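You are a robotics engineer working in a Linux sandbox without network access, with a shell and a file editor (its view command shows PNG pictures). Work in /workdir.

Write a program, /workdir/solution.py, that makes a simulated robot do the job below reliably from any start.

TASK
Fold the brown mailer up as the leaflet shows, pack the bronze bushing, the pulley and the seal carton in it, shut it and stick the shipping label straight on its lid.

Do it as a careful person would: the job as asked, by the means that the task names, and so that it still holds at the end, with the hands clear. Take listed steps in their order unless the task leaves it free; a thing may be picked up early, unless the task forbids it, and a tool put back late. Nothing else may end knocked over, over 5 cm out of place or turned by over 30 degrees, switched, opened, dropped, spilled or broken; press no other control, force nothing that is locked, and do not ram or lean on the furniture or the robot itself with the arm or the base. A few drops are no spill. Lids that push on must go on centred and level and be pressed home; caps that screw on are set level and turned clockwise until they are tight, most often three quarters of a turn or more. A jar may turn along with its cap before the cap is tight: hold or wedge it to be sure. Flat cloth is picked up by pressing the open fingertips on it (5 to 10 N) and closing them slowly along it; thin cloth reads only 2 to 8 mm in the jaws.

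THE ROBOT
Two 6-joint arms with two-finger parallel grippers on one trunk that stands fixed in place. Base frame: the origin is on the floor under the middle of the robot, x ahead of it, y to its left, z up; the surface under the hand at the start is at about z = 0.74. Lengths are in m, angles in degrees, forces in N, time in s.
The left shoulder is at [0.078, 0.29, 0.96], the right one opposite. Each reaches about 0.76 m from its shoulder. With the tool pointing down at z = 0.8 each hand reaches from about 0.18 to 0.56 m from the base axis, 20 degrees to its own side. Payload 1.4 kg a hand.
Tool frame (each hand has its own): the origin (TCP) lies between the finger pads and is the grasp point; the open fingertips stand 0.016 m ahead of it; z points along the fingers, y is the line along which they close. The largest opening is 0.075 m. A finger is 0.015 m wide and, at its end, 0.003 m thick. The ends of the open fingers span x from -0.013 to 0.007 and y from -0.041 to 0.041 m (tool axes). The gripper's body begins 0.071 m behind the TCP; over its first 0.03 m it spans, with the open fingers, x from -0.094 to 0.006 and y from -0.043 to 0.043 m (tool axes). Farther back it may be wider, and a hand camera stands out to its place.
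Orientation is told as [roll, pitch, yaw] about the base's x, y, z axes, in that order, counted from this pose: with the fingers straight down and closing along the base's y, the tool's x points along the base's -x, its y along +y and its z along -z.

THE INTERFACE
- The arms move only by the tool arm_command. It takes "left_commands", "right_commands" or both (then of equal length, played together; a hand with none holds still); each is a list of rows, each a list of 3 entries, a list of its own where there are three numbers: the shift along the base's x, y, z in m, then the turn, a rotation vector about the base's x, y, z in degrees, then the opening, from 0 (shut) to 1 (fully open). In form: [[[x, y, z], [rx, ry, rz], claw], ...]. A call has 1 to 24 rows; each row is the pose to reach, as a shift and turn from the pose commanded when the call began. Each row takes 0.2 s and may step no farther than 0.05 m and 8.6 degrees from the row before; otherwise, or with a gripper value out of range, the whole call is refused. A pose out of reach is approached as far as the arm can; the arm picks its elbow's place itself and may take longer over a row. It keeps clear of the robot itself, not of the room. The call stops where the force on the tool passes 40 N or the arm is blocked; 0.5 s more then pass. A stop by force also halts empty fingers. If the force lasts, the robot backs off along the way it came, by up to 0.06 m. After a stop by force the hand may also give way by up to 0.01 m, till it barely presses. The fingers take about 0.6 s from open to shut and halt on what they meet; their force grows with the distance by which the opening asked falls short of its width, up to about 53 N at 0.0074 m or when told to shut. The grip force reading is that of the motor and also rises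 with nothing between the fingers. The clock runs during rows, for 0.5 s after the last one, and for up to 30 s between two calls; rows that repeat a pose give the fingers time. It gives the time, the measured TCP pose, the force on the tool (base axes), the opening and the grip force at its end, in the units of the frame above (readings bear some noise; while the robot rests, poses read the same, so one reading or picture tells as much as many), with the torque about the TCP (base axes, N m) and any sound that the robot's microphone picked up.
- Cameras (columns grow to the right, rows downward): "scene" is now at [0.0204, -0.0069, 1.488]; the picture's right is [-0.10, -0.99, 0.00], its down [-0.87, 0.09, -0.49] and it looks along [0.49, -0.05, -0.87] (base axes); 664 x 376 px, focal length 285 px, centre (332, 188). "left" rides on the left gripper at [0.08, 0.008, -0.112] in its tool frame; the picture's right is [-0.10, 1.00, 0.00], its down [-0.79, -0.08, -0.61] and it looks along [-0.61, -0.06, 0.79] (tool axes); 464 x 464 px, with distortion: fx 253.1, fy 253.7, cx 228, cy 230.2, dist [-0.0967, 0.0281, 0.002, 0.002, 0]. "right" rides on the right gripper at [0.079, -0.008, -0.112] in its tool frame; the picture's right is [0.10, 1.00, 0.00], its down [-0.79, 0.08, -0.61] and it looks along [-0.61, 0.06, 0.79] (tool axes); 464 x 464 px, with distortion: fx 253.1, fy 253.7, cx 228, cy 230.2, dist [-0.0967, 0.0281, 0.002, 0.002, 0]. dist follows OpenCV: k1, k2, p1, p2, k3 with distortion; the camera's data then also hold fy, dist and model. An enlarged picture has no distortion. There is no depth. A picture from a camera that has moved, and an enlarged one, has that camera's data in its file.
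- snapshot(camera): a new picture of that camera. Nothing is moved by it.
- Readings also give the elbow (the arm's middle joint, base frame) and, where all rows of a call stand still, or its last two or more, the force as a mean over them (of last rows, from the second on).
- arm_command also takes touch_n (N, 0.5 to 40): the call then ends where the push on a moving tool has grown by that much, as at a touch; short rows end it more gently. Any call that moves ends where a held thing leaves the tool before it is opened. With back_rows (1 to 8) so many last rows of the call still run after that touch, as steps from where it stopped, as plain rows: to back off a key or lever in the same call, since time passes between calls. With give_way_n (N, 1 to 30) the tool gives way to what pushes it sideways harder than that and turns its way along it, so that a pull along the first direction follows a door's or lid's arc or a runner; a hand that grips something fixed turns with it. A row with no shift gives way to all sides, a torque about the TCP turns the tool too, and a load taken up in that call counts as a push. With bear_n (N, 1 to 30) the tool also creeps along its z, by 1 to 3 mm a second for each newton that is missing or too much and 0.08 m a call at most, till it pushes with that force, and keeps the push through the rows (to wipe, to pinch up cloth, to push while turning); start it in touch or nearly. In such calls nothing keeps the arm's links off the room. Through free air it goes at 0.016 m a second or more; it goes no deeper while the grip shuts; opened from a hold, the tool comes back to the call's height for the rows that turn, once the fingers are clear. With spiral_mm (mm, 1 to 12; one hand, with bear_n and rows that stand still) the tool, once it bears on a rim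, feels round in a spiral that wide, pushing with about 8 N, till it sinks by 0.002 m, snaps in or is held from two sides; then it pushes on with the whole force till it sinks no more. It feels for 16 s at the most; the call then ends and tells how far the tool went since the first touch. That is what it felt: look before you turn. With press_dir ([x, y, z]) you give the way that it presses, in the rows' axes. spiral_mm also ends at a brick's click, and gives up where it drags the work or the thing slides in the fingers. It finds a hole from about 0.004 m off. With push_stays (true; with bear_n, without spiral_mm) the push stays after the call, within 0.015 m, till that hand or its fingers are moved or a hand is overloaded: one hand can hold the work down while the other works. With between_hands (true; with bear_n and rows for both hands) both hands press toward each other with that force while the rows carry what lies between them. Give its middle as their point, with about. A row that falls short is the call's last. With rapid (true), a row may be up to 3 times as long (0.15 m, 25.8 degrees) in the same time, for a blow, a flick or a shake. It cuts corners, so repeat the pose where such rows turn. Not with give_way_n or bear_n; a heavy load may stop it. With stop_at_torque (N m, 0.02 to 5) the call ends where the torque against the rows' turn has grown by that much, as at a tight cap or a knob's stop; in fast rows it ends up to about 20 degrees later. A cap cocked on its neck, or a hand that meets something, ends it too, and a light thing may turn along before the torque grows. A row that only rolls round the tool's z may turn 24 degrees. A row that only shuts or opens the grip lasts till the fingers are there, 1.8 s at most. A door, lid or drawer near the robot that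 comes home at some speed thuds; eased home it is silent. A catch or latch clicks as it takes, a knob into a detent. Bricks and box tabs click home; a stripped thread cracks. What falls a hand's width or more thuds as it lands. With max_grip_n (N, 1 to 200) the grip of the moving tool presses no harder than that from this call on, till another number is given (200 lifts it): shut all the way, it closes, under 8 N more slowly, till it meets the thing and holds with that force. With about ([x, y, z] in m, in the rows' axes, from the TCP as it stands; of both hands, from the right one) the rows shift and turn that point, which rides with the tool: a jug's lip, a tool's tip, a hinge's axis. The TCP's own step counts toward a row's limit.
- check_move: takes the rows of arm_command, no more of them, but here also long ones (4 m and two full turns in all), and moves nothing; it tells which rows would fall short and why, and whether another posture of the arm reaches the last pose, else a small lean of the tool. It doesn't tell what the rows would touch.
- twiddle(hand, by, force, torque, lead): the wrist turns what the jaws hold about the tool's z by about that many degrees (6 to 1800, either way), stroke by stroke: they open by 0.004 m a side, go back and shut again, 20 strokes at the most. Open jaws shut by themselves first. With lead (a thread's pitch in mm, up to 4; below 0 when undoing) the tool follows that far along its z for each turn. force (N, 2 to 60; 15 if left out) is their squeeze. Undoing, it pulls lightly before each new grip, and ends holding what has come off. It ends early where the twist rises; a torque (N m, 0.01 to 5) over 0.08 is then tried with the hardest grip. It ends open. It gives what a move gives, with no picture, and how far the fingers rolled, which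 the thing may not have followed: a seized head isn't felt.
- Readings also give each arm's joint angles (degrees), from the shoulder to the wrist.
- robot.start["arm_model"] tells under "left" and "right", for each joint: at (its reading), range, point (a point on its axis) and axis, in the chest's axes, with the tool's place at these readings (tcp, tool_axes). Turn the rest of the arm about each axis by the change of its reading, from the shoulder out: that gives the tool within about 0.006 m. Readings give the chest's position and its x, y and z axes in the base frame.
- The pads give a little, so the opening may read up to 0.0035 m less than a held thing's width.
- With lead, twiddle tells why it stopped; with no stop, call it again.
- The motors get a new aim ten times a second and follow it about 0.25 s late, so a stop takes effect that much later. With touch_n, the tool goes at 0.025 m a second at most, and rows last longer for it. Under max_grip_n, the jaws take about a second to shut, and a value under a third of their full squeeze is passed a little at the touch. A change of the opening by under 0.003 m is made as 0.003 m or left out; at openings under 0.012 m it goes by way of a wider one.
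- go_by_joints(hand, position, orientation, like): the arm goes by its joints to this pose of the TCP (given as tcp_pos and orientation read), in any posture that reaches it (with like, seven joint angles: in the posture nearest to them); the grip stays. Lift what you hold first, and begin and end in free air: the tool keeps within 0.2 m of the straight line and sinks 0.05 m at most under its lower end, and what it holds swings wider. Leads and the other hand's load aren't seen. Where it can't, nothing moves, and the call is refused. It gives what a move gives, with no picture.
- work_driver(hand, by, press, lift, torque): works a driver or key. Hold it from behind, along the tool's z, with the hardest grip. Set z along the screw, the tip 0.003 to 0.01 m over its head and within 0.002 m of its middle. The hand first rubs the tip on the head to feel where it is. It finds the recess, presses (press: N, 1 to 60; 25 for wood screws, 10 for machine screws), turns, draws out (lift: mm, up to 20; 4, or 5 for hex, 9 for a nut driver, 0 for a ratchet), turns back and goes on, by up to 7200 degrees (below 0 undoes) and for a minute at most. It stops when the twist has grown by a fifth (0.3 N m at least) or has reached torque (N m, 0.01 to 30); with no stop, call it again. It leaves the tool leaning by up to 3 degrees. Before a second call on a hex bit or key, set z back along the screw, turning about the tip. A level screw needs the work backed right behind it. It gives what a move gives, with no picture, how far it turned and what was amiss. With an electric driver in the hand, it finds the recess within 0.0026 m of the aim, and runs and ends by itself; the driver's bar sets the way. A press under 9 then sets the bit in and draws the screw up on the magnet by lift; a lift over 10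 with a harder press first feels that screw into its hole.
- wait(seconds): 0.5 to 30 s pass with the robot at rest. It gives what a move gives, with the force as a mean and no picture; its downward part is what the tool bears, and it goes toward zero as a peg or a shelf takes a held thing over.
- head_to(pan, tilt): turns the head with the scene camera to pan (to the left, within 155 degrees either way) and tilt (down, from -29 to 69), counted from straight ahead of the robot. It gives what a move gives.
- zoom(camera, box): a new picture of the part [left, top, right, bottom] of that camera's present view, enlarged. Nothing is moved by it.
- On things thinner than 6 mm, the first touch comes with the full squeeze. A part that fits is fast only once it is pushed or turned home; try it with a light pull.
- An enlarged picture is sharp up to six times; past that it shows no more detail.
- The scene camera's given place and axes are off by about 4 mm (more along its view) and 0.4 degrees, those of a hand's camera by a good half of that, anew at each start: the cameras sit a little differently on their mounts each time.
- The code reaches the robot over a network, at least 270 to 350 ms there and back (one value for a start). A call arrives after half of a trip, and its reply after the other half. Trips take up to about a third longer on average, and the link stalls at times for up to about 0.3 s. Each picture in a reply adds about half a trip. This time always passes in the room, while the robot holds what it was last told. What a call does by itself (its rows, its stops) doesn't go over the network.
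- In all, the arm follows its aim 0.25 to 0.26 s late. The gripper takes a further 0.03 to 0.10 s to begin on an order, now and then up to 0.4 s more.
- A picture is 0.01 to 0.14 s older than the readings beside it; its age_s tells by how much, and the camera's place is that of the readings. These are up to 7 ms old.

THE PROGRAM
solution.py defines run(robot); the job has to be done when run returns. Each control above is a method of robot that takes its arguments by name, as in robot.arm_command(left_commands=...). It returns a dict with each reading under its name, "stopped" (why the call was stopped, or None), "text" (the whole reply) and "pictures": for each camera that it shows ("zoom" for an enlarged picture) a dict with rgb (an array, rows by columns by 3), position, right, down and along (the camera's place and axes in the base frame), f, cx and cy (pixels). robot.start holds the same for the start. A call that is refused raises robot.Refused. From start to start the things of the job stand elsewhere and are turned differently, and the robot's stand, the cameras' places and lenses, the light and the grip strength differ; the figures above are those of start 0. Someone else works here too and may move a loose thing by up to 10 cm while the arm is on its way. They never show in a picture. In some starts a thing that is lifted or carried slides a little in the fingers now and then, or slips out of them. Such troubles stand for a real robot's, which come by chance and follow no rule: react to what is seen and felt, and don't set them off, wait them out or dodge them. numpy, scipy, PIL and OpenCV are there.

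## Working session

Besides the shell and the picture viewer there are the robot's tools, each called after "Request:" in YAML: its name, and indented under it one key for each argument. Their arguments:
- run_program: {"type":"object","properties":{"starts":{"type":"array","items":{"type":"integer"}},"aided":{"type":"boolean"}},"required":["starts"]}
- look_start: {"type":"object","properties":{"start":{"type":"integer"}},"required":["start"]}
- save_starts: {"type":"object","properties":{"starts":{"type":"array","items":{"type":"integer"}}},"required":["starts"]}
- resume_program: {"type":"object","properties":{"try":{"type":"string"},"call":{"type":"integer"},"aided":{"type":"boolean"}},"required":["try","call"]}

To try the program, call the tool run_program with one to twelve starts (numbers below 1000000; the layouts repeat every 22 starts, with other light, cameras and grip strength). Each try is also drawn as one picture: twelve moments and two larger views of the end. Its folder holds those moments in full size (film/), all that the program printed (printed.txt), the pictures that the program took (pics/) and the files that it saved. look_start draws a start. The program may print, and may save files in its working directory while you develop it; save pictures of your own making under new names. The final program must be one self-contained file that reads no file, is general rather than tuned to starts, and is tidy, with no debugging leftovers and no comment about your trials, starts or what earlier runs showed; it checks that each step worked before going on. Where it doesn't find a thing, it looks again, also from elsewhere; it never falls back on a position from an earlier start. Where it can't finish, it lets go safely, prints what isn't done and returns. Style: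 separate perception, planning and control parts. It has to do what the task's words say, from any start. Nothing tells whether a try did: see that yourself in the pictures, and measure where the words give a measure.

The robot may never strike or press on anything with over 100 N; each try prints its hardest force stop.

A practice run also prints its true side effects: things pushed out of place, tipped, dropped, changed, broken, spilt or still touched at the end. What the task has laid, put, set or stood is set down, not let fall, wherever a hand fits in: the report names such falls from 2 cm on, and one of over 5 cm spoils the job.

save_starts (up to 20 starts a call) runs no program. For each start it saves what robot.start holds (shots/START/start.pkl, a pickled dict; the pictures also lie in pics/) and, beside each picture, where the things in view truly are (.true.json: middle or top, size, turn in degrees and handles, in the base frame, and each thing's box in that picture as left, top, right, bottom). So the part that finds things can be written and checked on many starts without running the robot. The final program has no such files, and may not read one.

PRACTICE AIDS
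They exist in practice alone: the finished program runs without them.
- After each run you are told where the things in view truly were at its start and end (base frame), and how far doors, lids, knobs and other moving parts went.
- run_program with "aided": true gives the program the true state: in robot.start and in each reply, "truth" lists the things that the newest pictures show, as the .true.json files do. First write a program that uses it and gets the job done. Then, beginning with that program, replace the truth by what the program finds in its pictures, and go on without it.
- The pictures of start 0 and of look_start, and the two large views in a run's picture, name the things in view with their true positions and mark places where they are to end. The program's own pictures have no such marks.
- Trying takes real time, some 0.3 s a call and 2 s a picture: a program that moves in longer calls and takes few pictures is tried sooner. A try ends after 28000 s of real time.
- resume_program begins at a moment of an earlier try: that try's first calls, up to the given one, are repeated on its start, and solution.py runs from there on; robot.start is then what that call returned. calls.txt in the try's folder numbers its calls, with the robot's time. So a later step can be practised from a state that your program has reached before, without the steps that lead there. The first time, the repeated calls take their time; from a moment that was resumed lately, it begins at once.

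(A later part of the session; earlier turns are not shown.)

Request:
run_program:
  starts: [0]

```text
start 0: the program ran to its end; ended at 4 s after 8 calls; force stops 0; side effects: none; picture: runs/004_start0/film.png
truly, at the start (base frame, m): brown mailer middle [0.463, -0.066, 0.741], turned -105.0 degrees; bronze bushing middle [0.603, 0.104, 0.749], turned 174.0 degrees; brown mailer inside top [0.467, -0.067, 0.743], turned -105.0 degrees; pulley middle [0.301, 0.223, 0.748], turned 62.0 degrees; seal carton middle [0.385, 0.219, 0.748], turned -57.0 degrees; shipping label middle [0.402, -0.423, 0.815], turned -96.0 degrees; brown mailer right front ear middle [0.355, -0.153, 0.741], turned to -0.0 degrees (shut 90.0, open 0.0); brown mailer right outer wall middle [0.43, -0.187, 0.741], turned to -0.0 degrees (shut 90.0, open 0.0); brown mailer right wall top middle [0.421, -0.22, 0.741], turned to -0.0 degrees (shut 90.0, open 0.0); brown mailer right inner wall middle [0.412, -0.253, 0.741], turned to -0.0 degrees (shut 90.0, open 0.0); brown mailer front wall middle [0.383, -0.044, 0.741], turned to 0.0 degrees (shut 90.0, open 0.0); brown mailer right back ear middle [0.512, -0.196, 0.741], turned to 0.0 degrees (shut 90.0, open 0.0); brown mailer back wall middle [0.543, -0.088, 0.741], turned to -0.0 degrees (shut 90.0, open 0.0); brown mailer left front ear middle [0.414, 0.064, 0.741], turned to -0.0 degrees (shut 90.0, open 0.0); brown mailer right lid wing middle [0.594, -0.21, 0.741], turned to 0.0 degrees (shut 90.0, open 0.0); label feeder middle [0.449, -0.428, 0.777], turned -96.0 degrees
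truly, at the end (base frame, m): brown mailer middle [0.463, -0.066, 0.741], turned -105.0 degrees; bronze bushing middle [0.603, 0.104, 0.749], turned 174.0 degrees; brown mailer inside top [0.467, -0.067, 0.743], turned -105.0 degrees; pulley middle [0.301, 0.223, 0.748], turned 62.0 degrees; seal carton middle [0.385, 0.219, 0.748], turned -57.0 degrees; shipping label middle [0.402, -0.423, 0.815], turned -96.0 degrees; brown mailer right front ear middle [0.355, -0.153, 0.741], turned to -0.0 degrees (shut 90.0, open 0.0); brown mailer right outer wall middle [0.43, -0.187, 0.741], turned to -0.0 degrees (shut 90.0, open 0.0); brown mailer right wall top middle [0.421, -0.22, 0.741], turned to -0.0 degrees (shut 90.0, open 0.0); brown mailer right inner wall middle [0.412, -0.253, 0.741], turned to -0.0 degrees (shut 90.0, open 0.0); brown mailer front wall middle [0.383, -0.044, 0.741], turned to 0.0 degrees (shut 90.0, open 0.0); brown mailer right back ear middle [0.512, -0.196, 0.741], turned to 0.0 degrees (shut 90.0, open 0.0); brown mailer back wall middle [0.543, -0.088, 0.741], turned to -0.0 degrees (shut 90.0, open 0.0); brown mailer left front ear middle [0.414, 0.064, 0.741], turned to -0.0 degrees (shut 90.0, open 0.0); brown mailer right lid wing middle [0.594, -0.21, 0.741], turned to 0.0 degrees (shut 90.0, open 0.0); label feeder middle [0.449, -0.428, 0.777], turned -96.0 degrees
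truly, parts that move: brown mailer right front ear turns from 90 (shut) to 0 (open) degrees: -0 at the start, -0 to -0 on the way, -0 at the end; brown mailer right outer wall turns from 90 (shut) to 0 (open) degrees: -0 at the start, -0 to -0 on the way, -0 at the end; brown mailer right wall top turns from 90 (shut) to 0 (open) degrees: -0 at the start, -0 to -0 on the way, -0 at the end; brown mailer right inner wall turns from 90 (shut) to 0 (open) degrees: -0 at the start, -0 to -0 on the way, -0 at the end; brown mailer front wall turns from 90 (shut) to 0 (open) degrees: 0 at the start, 0 to 0 on the way, 0 at the end; brown mailer right back ear turns from 90 (shut) to 0 (open) degrees: 0 at the start, 0 to 0 on the way, 0 at the end; brown mailer back wall turns from 90 (shut) to 0 (open) degrees: -0 at the start, -0 to -0 on the way, -0 at the end; brown mailer left front ear turns from 90 (shut) to 0 (open) degrees: -0 at the start, -0 to -0 on the way, -0 at the end
```

```bash
cd /workdir && ls -R runs/004_start0; cat runs/004_start0/calls.txt; python3 -c "
import cv2,glob
for f in sorted(glob.glob('runs/004_start0/pics/*.png')): print(f,cv2.imread(f).shape)"
```

```text
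runs/004_start0:
calls.txt
film
film.png
pics
printed.txt
solution.py

runs/004_start0/film:
00_0s.png
01_0s.png
02_0s.png
03_0s.png
04_0s.png
05_0s.png
06_4s.png
07_4s.png
08_4s.png
09_4s.png
10_4s.png
11_4s.png

runs/004_start0/pics:
000_left.json
000_left.png
000_right.json
000_right.png
000_scene.json
000_scene.png
001_zoom.json
001_zoom.png
002_zoom.json
002_zoom.png
003_zoom.json
003_zoom.png
004_zoom.json
004_zoom.png
005_zoom.json
005_zoom.png
006_zoom.json
006_zoom.png
007_zoom.json
007_zoom.png
008_zoom.json
008_zoom.png
1 0.2 s zoom
2 0.7 s zoom
3 1.2 s zoom
4 1.7 s zoom
5 2.2 s zoom
6 2.7 s zoom
7 3.2 s zoom
8 3.7 s zoom
runs/004_start0/pics/000_left.png (464, 464, 3)
runs/004_start0/pics/000_right.png (464, 464, 3)
runs/004_start0/pics/000_scene.png (376, 664, 3)
runs/004_start0/pics/001_zoom.png (376, 664, 3)
runs/004_start0/pics/002_zoom.png (376, 664, 3)
runs/004_start0/pics/003_zoom.png (376, 664, 3)
runs/004_start0/pics/004_zoom.png (376, 664, 3)
runs/004_start0/pics/005_zoom.png (376, 664, 3)
runs/004_start0/pics/006_zoom.png (376, 664, 3)
runs/004_start0/pics/007_zoom.png (376, 664, 3)
runs/004_start0/pics/008_zoom.png (376, 664, 3)
```

```bash
cd /workdir && python3 -c "
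import cv2,glob,numpy as np
ims=[cv2.imread(f'runs/004_start0/pics/00{i}_zoom.png') for i in range(1,9)]
cv2.imwrite('tmp/a.png',np.vstack([np.hstack(ims[i:i+2]) for i in (0,2,4,6)]))"
```

```text
(no output)
```

View /workdir/tmp/a.png

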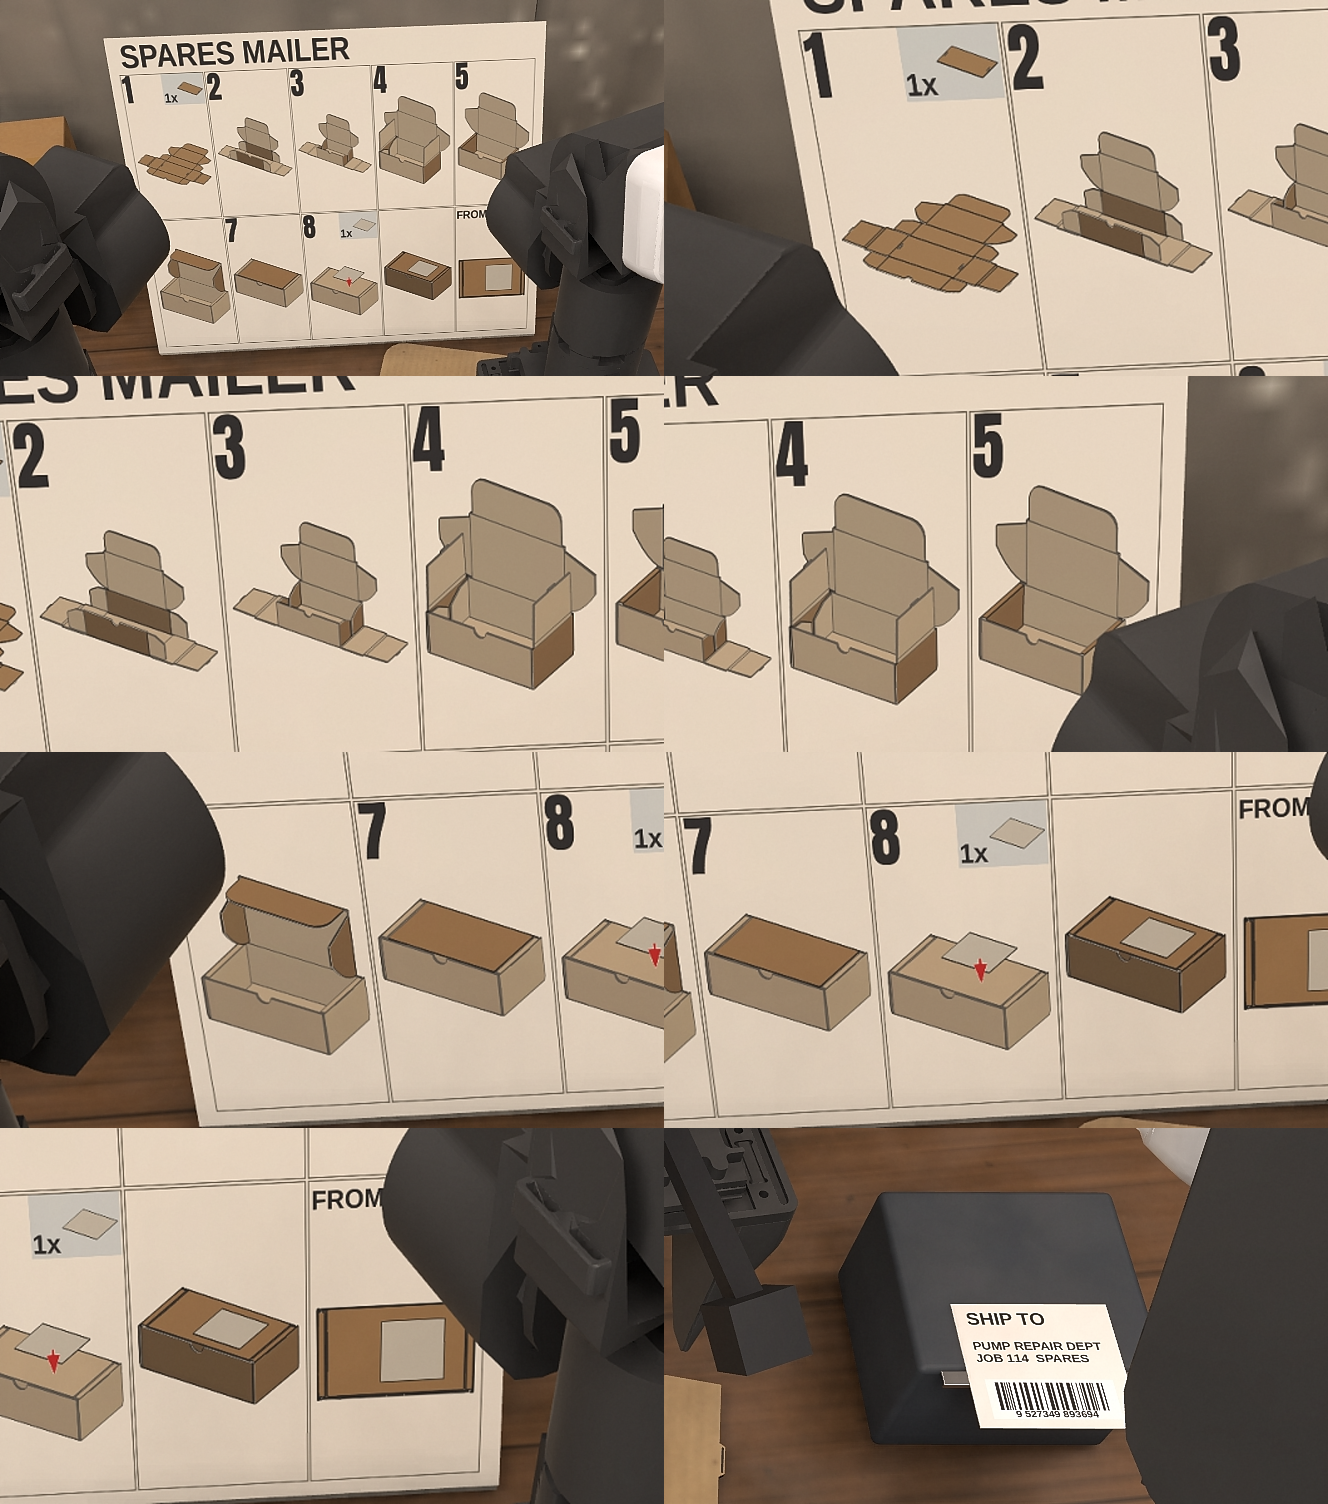

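```bash
cd /workdir && python3 -c "
import json,pickle,numpy as np
for s in range(22):
    T={}
    for c in ('scene','left','right'):
        for t in json.load(open(f'shots/{s}/pics/000_{c}.true.json'))['things']: T[t['name']]=t
    print(s,T['brown mailer']['foot_top_z'],T['brown mailer']['tilt'],{n[13:]:t['now'] for n,t in T.items() if 'pivot' in t and abs(t['now'])>0.05})
"; python3 -c "
import pickle,cv2,numpy as np
ims=[]
for s in (1,6,7,11,12,15,19,21):
    d=pickle.load(open(f'/workdir/shots/{s}/start.pkl','rb'))
    im=d['pictures']['scene']['rgb'][:,:,::-1].copy()
    cv2.putText(im,str(s),(5,30),0,1,(0,255,255),2)
    ims.append(im)
cv2.imwrite('/workdir/tmp/a.png',np.vstack([np.hstack(ims[i:i+2]) for i in (0,2,4,6)]))
"; pip list 2>/dev/null
```

```text
0 [0.74, 0.743] 0 {}
1 [0.74, 0.743] 0 {}
2 [0.74, 0.743] 0 {}
3 [0.74, 0.743] 0 {}
4 [0.74, 0.743] 0 {}
5 [0.74, 0.743] 0 {}
6 [0.74, 0.743] 0 {}
7 [0.74, 0.743] 0 {}
8 [0.74, 0.743] 0 {}
9 [0.74, 0.743] 0 {}
10 [0.74, 0.743] 0 {}
11 [0.74, 0.743] 0 {}
12 [0.74, 0.743] 0 {}
13 [0.74, 0.743] 0 {}
14 [0.74, 0.743] 0 {}
15 [0.74, 0.743] 0 {}
16 [0.74, 0.743] 0 {}
17 [0.74, 0.743] 0 {}
18 [0.74, 0.743] 0 {}
19 [0.74, 0.743] 0 {}
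20 [0.74, 0.743] 0 {}
21 [0.74, 0.743] 0 {}
```

View /workdir/tmp/a.png

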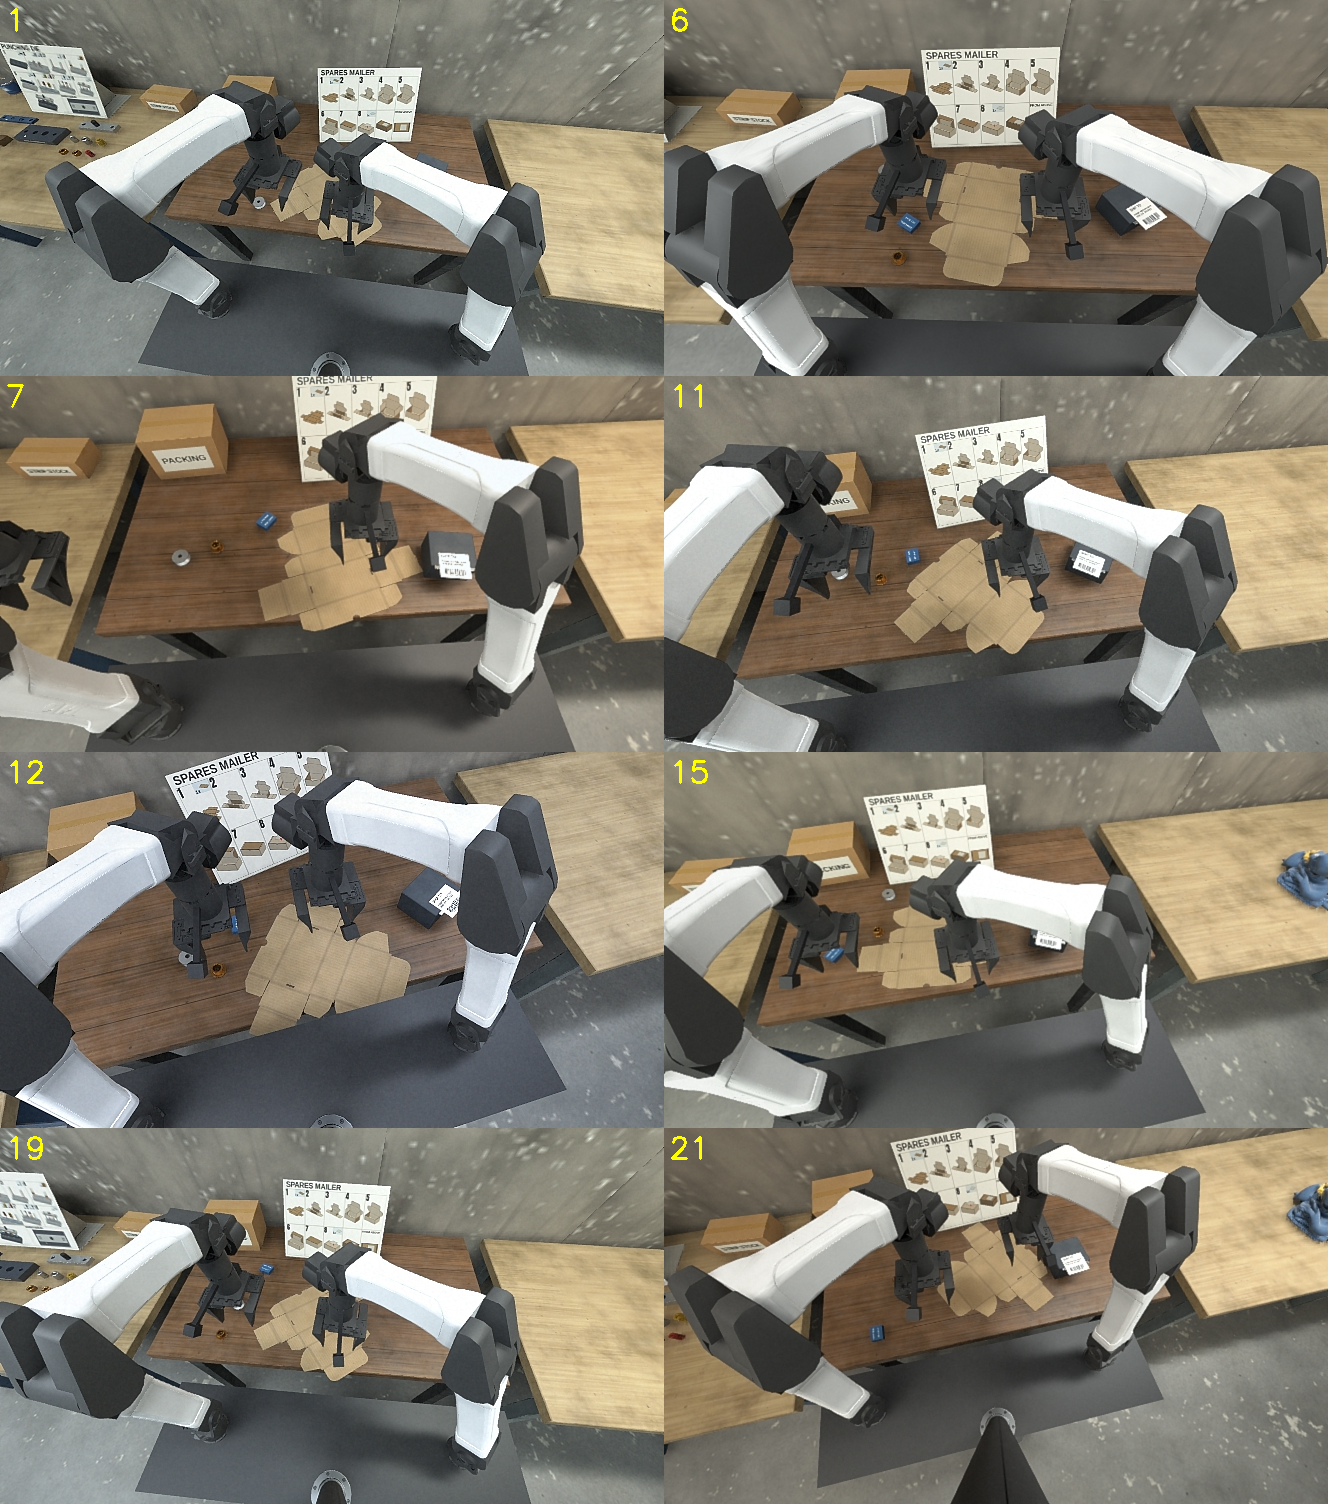

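```bash
mkdir -p /workdir/dev && cd /workdir && cat > dev/kin.py <<'E'
import numpy as np, pickle
from scipy.spatial.transform import Rotation as Rot
R0=np.diag([-1.,1,-1])
def rv(v): return Rot.from_rotvec(v).as_matrix()
class Kin:
    def __init__(s,m,chest=(0,0,0.96)):
        idx=[0,1,3,4,5,6]
        s.at=np.radians(np.array(m['at'])[idx]); s.rng=np.radians(np.array(m['range'])[idx])
        s.pt=np.array(m['point'])[idx]+chest; s.ax=np.array(m['axis'])[idx]; s.ax/=np.linalg.norm(s.ax,axis=1)[:,None]
        s.tcp=np.array(m['tcp'])+chest
        u,_,vt=np.linalg.svd(np.array(m['tool_axes']).T); s.R=u@vt
    def fk(s,q,full=False):
        R=np.eye(3);t=np.zeros(3);P=[];A=[]
        for i in range(6):
            P.append(R@s.pt[i]+t);A.append(R@s.ax[i])
            Ri=rv(s.ax[i]*(q[i]-s.at[i])); t=R@(s.pt[i]-Ri@s.pt[i])+t; R=R@Ri
        p=R@s.tcp+t
        if full: return p,R@s.R,np.array(P),np.array(A)
        return p,R@s.R
    def ik(s,p,R,q0=None,it=60):
        q=(s.at if q0 is None else q0).copy()
        for _ in range(it):
            pp,RR,P,A=s.fk(q,True)
            e=np.r_[p-pp,0.2*Rot.from_matrix(R@RR.T).as_rotvec()]
            if np.linalg.norm(e)<1e-4: break
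            J=np.vstack([np.cross(A,pp-P).T,0.2*A.T])
            dq=J.T@np.linalg.solve(J@J.T+1e-4*np.eye(6),e)
            dq*=min(1,0.3/np.abs(dq).max())
            q=np.clip(q+dq,s.rng[:,0],s.rng[:,1])
        return q,np.linalg.norm(e)
def load(s=0):
    d=pickle.load(open(f'/workdir/shots/{s}/start.pkl','rb'))
    return {h:Kin(d['arm_model'][h],np.array(d['chest position'])) for h in('left','right')},d
def rpy(r,p,y): return Rot.from_euler('xyz',[r,p,y],degrees=True).as_matrix()@R0
if __name__=='__main__':
    np.set_printoptions(suppress=True,precision=4,linewidth=200)
    for st in (0,1,2):
      K,d=load(st)
      for h in K:
        k=K[h]
        print(h,np.abs(k.R-rpy(*d[h+'_orientation'])).max())
        p,R,P,A=k.fk(np.radians([0,0,90,90,90,0]),True)
        print(p,'\n',R,'\n',P,'\n',A) if st==0 else print(p)
E
python3 dev/kin.py
```

```text
left 0.0003044205003850265
[0.281  0.3001 1.0437] 
 [[-1.      0.0001 -0.0002]
 [ 0.0001  1.     -0.    ]
 [ 0.0002 -0.     -1.    ]] 
 [[0.06   0.3    0.9191]
 [0.08   0.3    0.96  ]
 [0.08   0.3    1.224 ]
 [0.325  0.2999 1.284 ]
 [0.3645 0.3    1.21  ]
 [0.3251 0.3    1.1747]] 
 [[ 0.      0.     -1.    ]
 [ 0.0001  1.      0.    ]
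 [ 0.0001  1.      0.    ]
 [ 0.0001  1.      0.    ]
 [ 1.     -0.0001 -0.0002]
 [ 0.0002  0.      1.    ]]
right 0.0007842902124609828
[ 0.281  -0.3     1.0437] 
 [[-1.     -0.0001 -0.0001]
 [-0.0001  1.     -0.    ]
 [ 0.0001 -0.     -1.    ]] 
 [[ 0.06   -0.3     0.9191]
 [ 0.08   -0.2999  0.96  ]
 [ 0.0801 -0.3     1.224 ]
 [ 0.3251 -0.3     1.284 ]
 [ 0.3645 -0.3     1.21  ]
 [ 0.3251 -0.3     1.1747]] 
 [[ 0.      0.      1.    ]
 [-0.0001  1.      0.    ]
 [-0.0001  1.     -0.    ]
 [-0.0001  1.     -0.    ]
 [-1.     -0.0001  0.0001]
 [-0.0001  0.     -1.    ]]
left 0.0004004061826015509
[0.281  0.3    1.0435]
right 0.0005902489964951935
[ 0.281  -0.3     1.0434]
left 0.00045218488515011597
[0.2809 0.3003 1.0436]
right 0.0003665596007074966
[ 0.2809 -0.2998  1.0437]
```

```bash
cd /workdir && cat > solution.py <<'E'
import numpy as np, time, pickle
from scipy.spatial.transform import Rotation as Rot
R0=np.diag([-1.,1,-1])
def rpy(r,p,y): return Rot.from_euler('xyz',[r,p,y],degrees=True).as_matrix()@R0
def run(robot):
    st=robot.start
    cmd={h:[np.array(st[h+'_tcp_pos']),rpy(*st[h+'_orientation'])] for h in('left','right')}
    def go(h,p,R,g):
        p0,Ra=cmd[h]; dp=np.array(p)-p0; dr=Rot.from_matrix(R@Ra.T).as_rotvec(degrees=True)
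        n=int(max(np.linalg.norm(dp)/0.035,np.linalg.norm(dr)/8,1))+1
        rows=[[(dp*k/n).tolist(),(dr*k/n).tolist(),g] for k in range(1,n+1)]
        t=time.time()
        r=robot.arm_command(**{h+'_commands':rows})
        cmd[h]=[np.array(p),R]
        print('CMD',h,p,'n',n,'real',time.time()-t); print(r['text']); print(list(r.keys()), list(r.get('pictures',{})))
        return r
    def look(p):
        c=st['pictures']['scene']; d=np.array(p)-c['position']
        u=c['cx']+c['f']*d@c['right']/(d@c['along']); v=c['cy']+c['f']*d@c['down']/(d@c['along'])
        return robot.zoom(camera='scene',box=[int(u-80),int(v-45),int(u+80),int(v+45)])
    go('left',[0.25,0.45,1.0],rpy(0,0,0),1)
    out=[]
    for R,g in ((rpy(0,-70,45),1),(rpy(0,-70,45),0)):
        r=go('right',[0.42,0.0,1.0],R,g)
        z=look(np.array([0.42,0,1.0])-0.05*R[:,2]); out.append((r,z))
    R=rpy(0,-70,45)@Rot.from_euler('z',90,degrees=True).as_matrix()
    for g in (0,1):
        r=go('right',[0.42,0.0,1.0],R,g)
        z=look(np.array([0.42,0,1.0])-0.05*R[:,2]); out.append((r,z))
    print(z['text']); print(z.keys(), {k:v for k,v in z['pictures']['zoom'].items() if k!='rgb'})
    r=robot.snapshot(camera='right'); print(r['text'], r.keys())
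    print(r.get('truth'))
    r=robot.check_move(right_commands=[[[0.5,0,0],[0,0,0],1]]); print(r)
    r=robot.wait(seconds=0.5); print(r)
    pickle.dump(out,open('out.pkl','wb'))
E
```

```text
(no output)
```

Request:
run_program:
  starts: [0]
  aided: true

```text
start 0: the program ran to its end; ended at 16 s after 12 calls; force stops 0; side effects: none; picture: runs/005_start0/film.png
truly, at the start (base frame, m): brown mailer middle [0.463, -0.066, 0.741], turned -105.0 degrees; bronze bushing middle [0.603, 0.104, 0.749], turned 174.0 degrees; brown mailer inside top [0.467, -0.067, 0.743], turned -105.0 degrees; pulley middle [0.301, 0.223, 0.748], turned 62.0 degrees; seal carton middle [0.385, 0.219, 0.748], turned -57.0 degrees; shipping label middle [0.402, -0.423, 0.815], turned -96.0 degrees; brown mailer right front ear middle [0.355, -0.153, 0.741], turned to -0.0 degrees (shut 90.0, open 0.0); brown mailer right outer wall middle [0.43, -0.187, 0.741], turned to -0.0 degrees (shut 90.0, open 0.0); brown mailer right wall top middle [0.421, -0.22, 0.741], turned to -0.0 degrees (shut 90.0, open 0.0); brown mailer right inner wall middle [0.412, -0.253, 0.741], turned to -0.0 degrees (shut 90.0, open 0.0); brown mailer front wall middle [0.383, -0.044, 0.741], turned to 0.0 degrees (shut 90.0, open 0.0); brown mailer right back ear middle [0.512, -0.196, 0.741], turned to 0.0 degrees (shut 90.0, open 0.0); brown mailer back wall middle [0.543, -0.088, 0.741], turned to -0.0 degrees (shut 90.0, open 0.0); brown mailer left front ear middle [0.414, 0.064, 0.741], turned to -0.0 degrees (shut 90.0, open 0.0); brown mailer right lid wing middle [0.594, -0.21, 0.741], turned to 0.0 degrees (shut 90.0, open 0.0); label feeder middle [0.449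, -0.428, 0.777], turned -96.0 degrees
truly, at the end (base frame, m): brown mailer middle [0.463, -0.066, 0.741], turned -105.0 degrees; bronze bushing middle [0.603, 0.104, 0.749], turned 174.0 degrees; brown mailer inside top [0.467, -0.067, 0.743], turned -105.0 degrees; pulley middle [0.301, 0.223, 0.748], turned 62.0 degrees; seal carton middle [0.385, 0.219, 0.748], turned -57.0 degrees; brown mailer front wall middle [0.383, -0.044, 0.741], turned to 0.0 degrees (shut 90.0, open 0.0); brown mailer left front ear middle [0.414, 0.064, 0.741], turned to -0.0 degrees (shut 90.0, open 0.0); brown mailer left outer wall middle [0.496, 0.055, 0.741], turned to -0.0 degrees (shut 90.0, open 0.0); brown mailer left wall top middle [0.505, 0.088, 0.741], turned to -0.0 degrees (shut 90.0, open 0.0); brown mailer left back ear middle [0.571, 0.021, 0.741], turned to 0.0 degrees (shut 90.0, open 0.0); brown mailer left inner wall middle [0.514, 0.121, 0.741], turned to -0.0 degrees (shut 90.0, open 0.0); brown mailer back wall middle [0.543, -0.088, 0.741], turned to -0.0 degrees (shut 90.0, open 0.0); brown mailer right front ear middle [0.355, -0.153, 0.741], turned to -0.0 degrees (shut 90.0, open 0.0); brown mailer right outer wall middle [0.43, -0.187, 0.741], turned to -0.0 degrees (shut 90.0, open 0.0); brown mailer right back ear middle [0.512, -0.196, 0.741], turned to 0.0 degrees (shut 90.0, open 0.0); brown mailer right wall top middle [0.421, -0.22, 0.741], turned to -0.0 degrees (shut 90.0, open 0.0)
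truly, parts that move: brown mailer right front ear turns from 90 (shut) to 0 (open) degrees: -0 at the start, -0 to -0 on the way, -0 at the end; brown mailer right outer wall turns from 90 (shut) to 0 (open) degrees: -0 at the start, -0 to -0 on the way, -0 at the end; brown mailer right wall top turns from 90 (shut) to 0 (open) degrees: -0 at the start, -0 to -0 on the way, -0 at the end; brown mailer right inner wall turns from 90 (shut) to 0 (open) degrees: -0 at the start, -0 to -0 on the way, -0 at the end; brown mailer front wall turns from 90 (shut) to 0 (open) degrees: 0 at the start, 0 to 0 on the way, 0 at the end; brown mailer right back ear turns from 90 (shut) to 0 (open) degrees: 0 at the start, 0 to 0 on the way, 0 at the end; brown mailer back wall turns from 90 (shut) to 0 (open) degrees: -0 at the start, -0 to -0 on the way, -0 at the end; brown mailer left front ear turns from 90 (shut) to 0 (open) degrees: -0 at the start, -0 to -0 on the way, -0 at the end
0.301, 0.223, 0.748], 'size': [0.042, 0.042, 0.017], 'yaw': 62.0, 'tilt': 0, 'foot_top_z': [0.74, 0.757]}, {'name': 'seal carton', 'centre': [0.385, 0.219, 0.748], 'size': [0.05, 0.04, 0.017], 'yaw': -57.0, 'tilt': 0, 'foot_top_z': [0.74, 0.757]}, {'name': 'shipping label', 'centre': [0.402, -0.423, 0.815], 'size': [0.076, 0.07, 0.0], 'yaw': -96.0, 'tilt': 0, 'foot_top_z': [0.815, 0.816]}, {'name': 'brown mailer front wall', 'centre': [0.383, -0.044, 0.741], 'moves': 'turns', 'axis': [0.26, 0.96, 0.0], 'pivot': [0.414, -0.052, 0.741], 'now': 0.0, 'shut_open': [90.0, 0.0]}, {'name': 'brown mailer left front ear', 'centre': [0.414, 0.064, 0.741], 'handles': [[0.422, 0.079, 0.741]], 'moves': 'turns', 'axis': [0.96, -0.26, 0.0], 'pivot': [0.406, 0.043, 0.741], 'now': -0.0, 'shut_open': [90.0, 0.0]},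 {'name': 'brown mailer left outer wall', 'centre': [0.496, 0.055, 0.741], 'moves': 'turns', 'axis': [0.96, -0.26, 0.0], 'pivot': [0.488, 0.024, 0.741], 'now': -0.0, 'shut_open': [90.0, 0.0]}, {'name': 'brown mailer left wall top', 'centre': [0.505, 0.088, 0.741], 'moves': 'turns', 'axis': [0.96, -0.26, 0.0], 'pivot': [0.504, 0.085, 0.741], 'now': -0.0, 'shut_open': [90.0, 0.0]}, {'name': 'brown mailer left back ear', 'centre': [0.571, 0.021, 0.741], 'handles': [[0.572, 0.039, 0.741]], 'moves': 'turns', 'axis': [0.96, -0.26, 0.0], 'pivot': [0.568, -0.001, 0.741], 'now': 0.0, 'shut_open': [90.0, 0.0]}, {'name': 'brown mailer left inner wall', 'centre': [0.514, 0.121, 0.741], 'handles': [[0.52, 0.144, 0.741]], 'moves': 'turns', 'axis': [0.96, -0.26, 0.0], 'pivot': [0.506, 0.091, 0.741], 'now': -0.0, 'shut_open': [90.0, 0.0]}, {'name': 'brown mailer back wall', 'centre': [0.543, -0.088, 0.741], 'moves': 'turns', 'axis': [-0.26, -0.96, 0.0], 'pivot': [0.513, -0.079, 0.741], 'now': -0.0, 'shut_open': [90.0, 0.0]}, {'name': 'brown mailer right front ear', 'centre': [0.355, -0.153, 0.741], 'handles': [[0.354, -0.17, 0.741]], 'moves': 'turns', 'axis': [-0.96, 0.26, 0.0], 'pivot': [0.359, -0.131, 0.741], 'now': -0.0, 'shut_open': [90.0, 0.0]}, {'name': 'brown mailer right outer wall', 'centre': [0.43, -0.187, 0.741], 'moves': 'turns', 'axis': [-0.96, 0.26, 0.0], 'pivot': [0.439, -0.156, 0.741], 'now': -0.0, 'shut_open': [90.0, 0.0]}, {'name': 'brown mailer right back ear', 'centre': [0.512, -0.196, 0.741], 'handles': [[0.504, -0.211, 0.741]], 'moves': 'turns', 'axis': [-0.96, 0.26, 0.0], 'pivot': [0.52, -0.175, 0.741], 'now': 0.0, 'shut_open': [90.0, 0.0]}], 'pictures': {}}
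```

```bash
cd /workdir; ls runs/005_start0 runs/005_start0/pics; cut -c1-400 runs/005_start0/printed.txt | sed -n '1,40p'; echo ...; cut -c1-700 runs/005_start0/printed.txt | tail -n 14;  python3 -c "
import cv2,glob,numpy as np
ims=[cv2.imread(f) for f in sorted(glob.glob('runs/005_start0/pics/*zoom.png'))]
cv2.imwrite('tmp/a.png',np.vstack([np.hstack(ims[i:i+2]) for i in (0,2)]))"
```

```text
runs/005_start0:
calls.txt
film
film.png
out.pkl
pics
printed.txt
solution.py

runs/005_start0/pics:
000_left.json
000_left.png
000_right.json
000_right.png
000_scene.json
000_scene.png
004_zoom.json
004_zoom.png
006_zoom.json
006_zoom.png
009_zoom.json
009_zoom.png
011_zoom.json
011_zoom.png
012_right.json
012_right.png
CMD left [0.25, 0.45, 1.0] n 9 real 1.3895258903503418
time_s: 2.5
left_tcp_pos: [0.2444, 0.4453, 1.0012]
left_orientation: [0.4, 0.7, 1.9]
left_contact_force: [-1.3, -0.7, -1.9]
left_ft_torque: [-0.02, 0.03, 0.05]
left_gripper_width: 0.075
left_gripper_force: 0.0
left_joint angles: [-32.3, 0.4, 0.0, 99.6, 80.5, 90.7, -30.4]
left_elbow: [0.0781, 0.312, 1.224]
right_tcp_pos: [0.3561, -0.1661, 0.9544]
right_orientation: [0.6, 0.1, 0.5]
right_contact_force: [-0.1, -0.2, -1.1]
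right_ft_torque: [0.0, -0.01, -0.02]
right_gripper_width: 0.075
right_gripper_force: 0.1
right_joint angles: [21.2, 20.7, 0.0, 85.8, 73.3, 89.4, 20.7]
right_elbow: [0.1661, -0.259, 1.2071]
left joints allow a turn about the tool's z of: [80.0, -160.0]
chest position: [-0.0, -0.0, 0.96]
chest axes: [[1.0, 0.0, 0.0], [0.0, 1.0, 0.0], [0.0, 0.0, 1.0]]
head pan, tilt: [-5.9, 60.5]
['stopped', 'text', 'time_s', 'left_tcp_pos', 'left_orientation', 'left_contact_force', 'left_ft_torque', 'left_gripper_width', 'left_gripper_force', 'left_joint angles', 'left_elbow', 'right_tcp_pos', 'right_orientation', 'right_contact_force', 'right_ft_torque', 'right_gripper_width', 'right_gripper_force', 'right_joint angles', 'right_elbow', "left joints allow a turn about the tool's z of", 'c
CMD right [0.42, 0.0, 1.0] n 11 real 1.660564661026001
time_s: 5.5
left_tcp_pos: [0.2446, 0.4469, 1.0017]
left_orientation: [0.3, 0.6, 0.6]
left_contact_force: [-2.6, -1.9, -1.5]
left_ft_torque: [0.01, 0.03, 0.03]
left_gripper_width: 0.075
left_gripper_force: 0.0
left_joint angles: [-32.4, 0.4, 0.0, 99.4, 80.5, 90.6, -31.8]
left_elbow: [0.0781, 0.312, 1.224]
right_tcp_pos: [0.4204, -0.0069, 1.0021]
right_orientation: [1.9, -68.5, 41.6]
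right_contact_force: [0.5, -0.5, 2.3]
right_ft_torque: [-0.03, 0.08, -0.02]
right_gripper_width: 0.075
right_gripper_force: 0.1
right_joint angles: [37.1, 0.7, 0.0, 124.6, -13.7, 83.9, -1.6]
...
right_gripper_force: 0.0
right_joint angles: [29.8, 4.3, 0.0, 131.8, -25.9, 76.1, 84.2]
right_elbow: [0.0941, -0.28, 1.223]
right joints allow a turn about the tool's z of: [30.0, -200.0]
chest position: [-0.0, -0.0, 0.96]
chest axes: [[1.0, 0.0, 0.0], [0.0, 1.0, 0.0], [0.0, 0.0, 1.0]]
head pan, tilt: [-5.9, 60.5]
['stopped', 'text', 'time_s', 'left_tcp_pos', 'left_orientation', 'left_contact_force', 'left_mean force', 'left_ft_torque', 'left_gripper_width', 'left_gripper_force', 'left_joint angles', 'left_elbow', 'right_tcp_pos', 'right_orientation', 'right_contact_force', 'right_mean force', 'right_ft_torque', 'right_gripper_width', 'right_gripper_force', 'right_joint angles', 'right_elbow', "right joints allow a turn about the tool's z of", 'chest position', 'chest axes', 'head pan, tilt', 'truth', 'pictures'] []
4.15 times; it has an f, cx and cy of its own
dict_keys(['stopped', 'text', '4.15 times; it has an f, cx and cy of its own', 'truth', 'pictures']) {'position': array([ 0.0204, -0.0069,  1.488 ]), 'right': array([-0.1032, -0.9947,  0.    ]), 'down': array([-0.8653,  0.0898, -0.4932]), 'along': array([ 0.4905, -0.0509, -0.8699]), 'f': 1182.4, 'cx': 356.9, 'cy': 366.5, 'age_s': 0.047}
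taken dict_keys(['stopped', 'text', 'taken', 'truth', 'pictures'])
[{'name': 'brown mailer', 'centre': [0.463, -0.066, 0.741], 'size': [0.186, 0.103, 0.003], 'yaw': -105.0, 'tilt': 0, 'foot_top_z': [0.74, 0.743]}, {'name': 'bronze bushing', 'centre': [0.603, 0.104, 0.749], 'size': [0.039, 0.039, 0.018], 'yaw': 174.0, 'tilt': 0, 'foot_top_z': [0.74, 0.758]}, {'name': 'brown mailer inside', 'top': [0.467, -0.067, 0.743], 'size': [0.142, 0.076], 'yaw': -105.0}, {'name': 'pulley', 'centre': [0.301, 0.223, 0.748], 'size': [0.042, 0.042, 0.017], 'yaw': 62.0, 'tilt': 0, 'foot_top_z': [0.74, 0.757]}, {'name': 'seal carton', 'centre': [0.385, 0.219, 0.748], 'size': [0.05, 0.04, 0.017], 'yaw': -57.0, 'tilt': 0, 'foot_top_z': [0.74, 0.757]}, {'name': 'shipping label',
{'stopped': None, 'text': 'right hand would fall short: row 1 (row 1: the arm is stretched; short by 0.213 m and 0.0 degrees; no clear posture reaches the last pose from here)', 'right hand would fall short': 'row 1 (row 1: the arm is stretched; short by 0.213 m and 0.0 degrees; no clear posture reaches the last pose from here)', 'truth': [{'name': 'brown mailer', 'centre': [0.463, -0.066, 0.741], 'size': [0.186, 0.103, 0.003], 'yaw': -105.0, 'tilt': 0, 'foot_top_z': [0.74, 0.743]}, {'name': 'bronze bushing', 'centre': [0.603, 0.104, 0.749], 'size': [0.039, 0.039, 0.018], 'yaw': 174.0, 'tilt': 0, 'foot_top_z': [0.74, 0.758]}, {'name': 'brown mailer inside', 'top': [0.467, -0.067, 0.743], 'si
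{'stopped': None, 'text': 'time_s: 16.2\nleft_tcp_pos: [0.2457, 0.4473, 1.0022]\nleft_orientation: [0.4, 0.4, 0.6]\nleft_contact_force: [-2.1, -1.3, -1.0]\nleft_mean force: [-1.71, -0.97, -1.23]\nleft_ft_torque: [0.01, 0.01, 0.03]\nleft_gripper_width: 0.075\nleft_gripper_force: 0.0\nleft_joint angles: [-32.4, 0.4, 0.0, 99.2, 80.5, 90.6, -31.8]\nleft_elbow: [0.0789, 0.3122, 1.2239]\nright_tcp_pos: [0.4203, 0.0012, 1.0066]\nright_orientation: [70.4, -0.7, -45.2]\nright_contact_force: [-0.3, -0.4, 1.9]\nright_mean force: [-0.14, 0.31, 1.28]\nright_ft_torque: [-0.03, 0.0, -0.01]\nright_gripper_width: 0.075\nright_gripper_force: 0.0\nright_joint angles: [29.8, 4.3, 0.0, 131.8, -25.9, 76.1, 84.2]\
```

View /workdir/tmp/a.png

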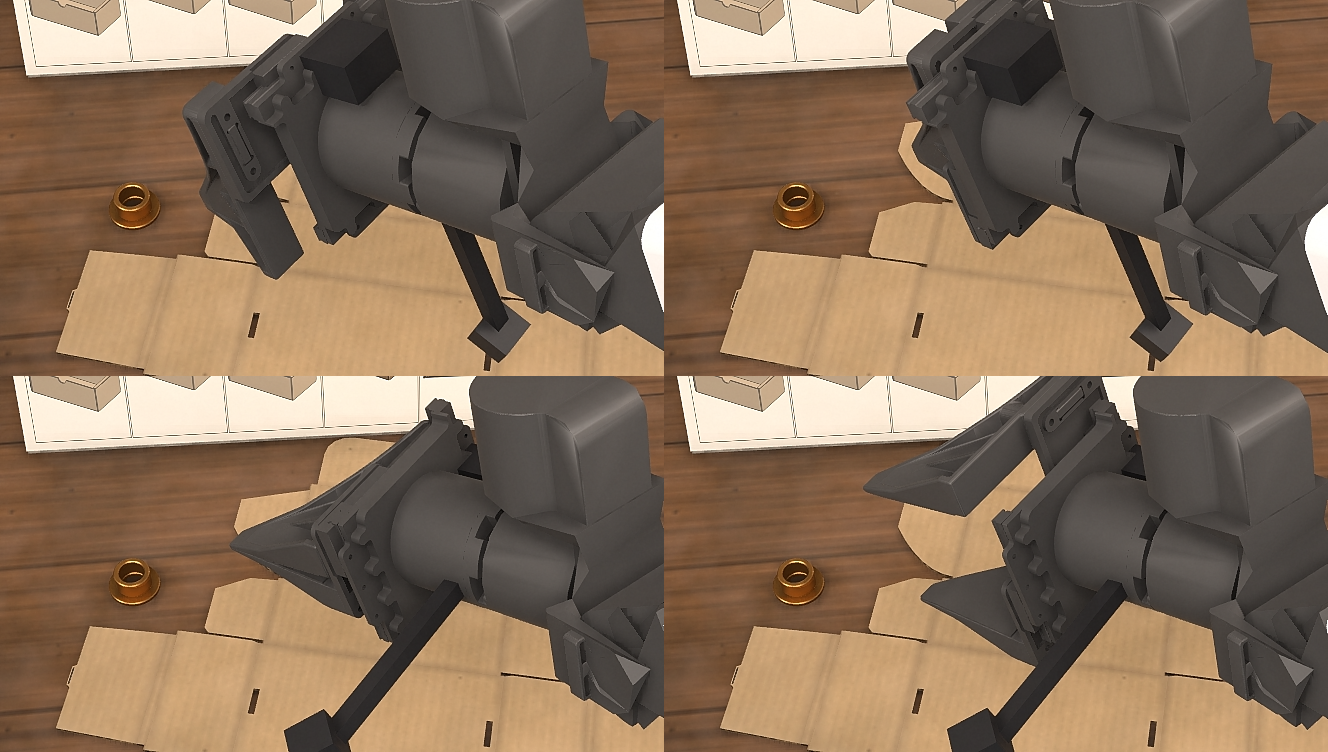

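```bash
cd /workdir && cat > dev/lab.py <<'E'
import numpy as np, time, pickle, cv2
from scipy.spatial.transform import Rotation as Rot
np.set_printoptions(suppress=True,precision=4,linewidth=220)
R0=np.diag([-1.,1,-1])
def rpy(r,p,y): return Rot.from_euler('xyz',[r,p,y],degrees=True).as_matrix()@R0
def rot(axis,deg):
    a=np.array(axis,float); return Rot.from_rotvec(a/np.linalg.norm(a)*np.radians(deg)).as_matrix()
def rvd(R): return Rot.from_matrix(R).as_rotvec(degrees=True)
def unit(v): v=np.array(v,float); return v/np.linalg.norm(v)
def frame(z,x):
    z=unit(z); x=np.array(x,float); x=unit(x-z*(x@z)); return np.column_stack([x,np.cross(z,x),z])
_log=open('log.txt','w')
def log(*a): print(*a,file=_log,flush=True)
class Lab:
    def __init__(s,robot):
        s.r=robot; s.last=robot.start; s.rec=[]; s.truth={}
        s.scene=robot.start.get('pictures',{}).get('scene')
        s.take(robot.start)
        s.cmd={h:list(s.pose(h)) for h in('left','right')}
        s.g={h:min(1,s.last[h+'_gripper_width']/0.075) for h in('left','right')}
    def take(s,r):
        if 'left_tcp_pos' in r: s.last=r
        for t in r.get('truth',[]) or []: s.truth[t['name'].replace('brown mailer ','')]=t
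        s.now={t['name'].replace('brown mailer ',''):t['now'] for t in r.get('truth',[]) or [] if 'now' in t}
        return r
    def pose(s,h): return np.array(s.last[h+'_tcp_pos']),rpy(*s.last[h+'_orientation'])
    def F(s,h): return np.array(s.last[h+'_contact_force'])
    def q(s,h): return np.array(s.last[h+'_joint angles'])[[0,1,3,4,5,6]]
    def path(s,h,wps,v=0.03,w=7):
        out=[]; p0,Ra=s.cmd[h]; g0=s.g[h]
        for p,R,g in wps:
            p=np.array(p,float); dr=rvd(R@Ra.T); g=g0 if g is None else g
            n=max(1,int(np.ceil(max(np.linalg.norm(p-p0)/v,np.linalg.norm(dr)/w)-1e-6)))
            for k in range(1,n+1): out.append((p0+(p-p0)*k/n,Rot.from_rotvec(dr*k/n,degrees=True).as_matrix()@Ra,g))
            p0,Ra,g0=p,R,g
        return out
    def play(s,P,**kw):
        n=max(len(v) for v in P.values())
        for h in P: P[h]=P[h]+[P[h][-1]]*(n-len(P[h]))
        for i in range(0,n,24):
            a={}
            for h,v in P.items():
                p0,Ra=s.cmd[h]
                a[h+'_commands']=[[(p-p0).tolist(),rvd(R@Ra.T).tolist(),float(g)] for p,R,g in v[i:i+24]]
            r=s.take(s.r.arm_command(**a,**kw))
            for h,v in P.items():
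                p,R,g=v[min(i+23,n-1)]; s.cmd[h]=[p,R]; s.g[h]=g
            ex={k:v for k,v in r.items() if not any(k.startswith(x) for x in('left_','right_','chest','head','truth','pict','text','time','left joints','right joints')) and v is not None}
            if ex: log('   EXTRA',ex)
            if r['stopped']:
                for h in P: s.cmd[h]=list(s.pose(h))
                break
        return r
    def move(s,h,p=None,R=None,g=None,v=0.03,w=7,hold=0,**kw):
        p=s.cmd[h][0] if p is None else p; R=s.cmd[h][1] if R is None else R
        P=s.path(h,[(p,R,g)],v,w); return s.play({h:P+[P[-1]]*hold},**kw)
    def settle(s,h,p,R,n=2,gain=0.8):
        for _ in range(n):
            pm,Rm=s.pose(h)
            s.move(h,s.cmd[h][0]+gain*(p-pm),Rot.from_rotvec(gain*rvd(R@Rm.T),degrees=True).as_matrix()@s.cmd[h][1])
    def show(s,h,tag=''):
        p,R=s.pose(h); log(tag,h,'t',s.last['time_s'],'p',p,'cmd-p',np.round(1000*(s.cmd[h][0]-p),1),'dR',np.round(rvd(s.cmd[h][1]@R.T),1),'F',s.F(h),'w',s.last[h+'_gripper_width'],'q',s.q(h))
    def snap(s,cam):
        r=s.take(s.r.snapshot(camera=cam)); pic=r['pictures'][cam]
        if cam=='scene': s.scene=pic
        s.rec.append(dict(cam=cam,pic=pic,read={k:v for k,v in s.last.items() if k not in('pictures','text','truth')},truth=r.get('truth'))); return pic
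    def look(s,p,half=0.15):
        c=s.scene; d=np.array(p)-c['position']; z=d@c['along']
        u=c['cx']+c['f']*d@c['right']/z; v=c['cy']+c['f']*d@c['down']/z
        hh=min(c['f']*half/z,186); hw=hh*664/376
        u=np.clip(u,hw,664-hw); v=np.clip(v,hh,376-hh)
        r=s.take(s.r.zoom(camera='scene',box=[int(u-hw),int(v-hh),int(u+hw),int(v+hh)])); pic=r['pictures']['zoom']
        s.rec.append(dict(cam='zoom',pic=pic,read={k:v for k,v in s.last.items() if k not in('pictures','text','truth')},truth=r.get('truth'))); return pic
    def save(s): pickle.dump(s.rec,open('rec.pkl','wb'))
    def box(s):
        m=s.truth['brown mailer']; return np.array(m['centre'][:2]+[0.74]),rot([0,0,1],m['yaw'])
def run(robot):
    L=Lab(robot)
    try: exp(L)
    finally: L.save()
E
cat > dev/mk.sh <<'E'
#!/bin/bash
cat /workdir/dev/lab.py "$@" > /workdir/solution.py
E
chmod +x dev/mk.sh
cat > dev/e1.py <<'E'
def exp(L):
    L.move('left',[0.25,0.45,1.0],rpy(0,0,0),1)
    L.move('right',[0.32,-0.2,1.1],rpy(0,0,0),1)
    p=np.array([0.33,-0.02,1.17]); view=unit(p-L.scene['position']); z=unit(np.cross(view,[1,0,0])*-1); 
    z=unit([0.35,1,0]); z=unit(z-view*(z@view))
    Rb=frame(z,view)
    for a,g in ((0,1),(0,0),(-90,1),(-45,1),(45,1),(90,1)):
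        R=Rb@rot([0,0,1],a)
        L.move('right',p,R,g,hold=3); L.settle('right',p,R,1); L.show('right',str(a))
        L.look(p-0.08*z,0.11)
    L.move('right',p,Rb)
    L.move('right',[0.32,-0.2,1.1],rpy(0,0,0),0)
    L.move('right',[0.36,-0.05,0.85],rpy(0,0,0),0); L.show('right')
    for d in [(0,0,-1)]*6+[(0,0,1)]*6+[(1,0,0)]*6+[(-1,0,0)]*6+[(0,1,0)]*6+[(0,-1,0)]*6:
        L.move('right',L.cmd['right'][0]+0.002*np.array(d)); L.show('right',str(d))
    L.take(L.r.wait(seconds=3)); L.show('right','wait')
    L.move('right',[0.36,-0.05,0.78]); L.show('right')
    L.move('right',[0.36,-0.05,0.74],v=0.005,touch_n=3); L.show('right','touch')
    L.take(L.r.wait(seconds=1)); L.show('right','wait')
    L.move('right'); L.show('right','zero')
    L.snap('right'); L.look(L.pose('right')[0],0.1)
    for d in [(0,0,-1)]*5+[(0,0,1)]*12:
        L.move('right',L.cmd['right'][0]+0.002*np.array(d)); L.show('right',str(d))
E
dev/mk.sh dev/e1.py
```

```text
(no output)
```

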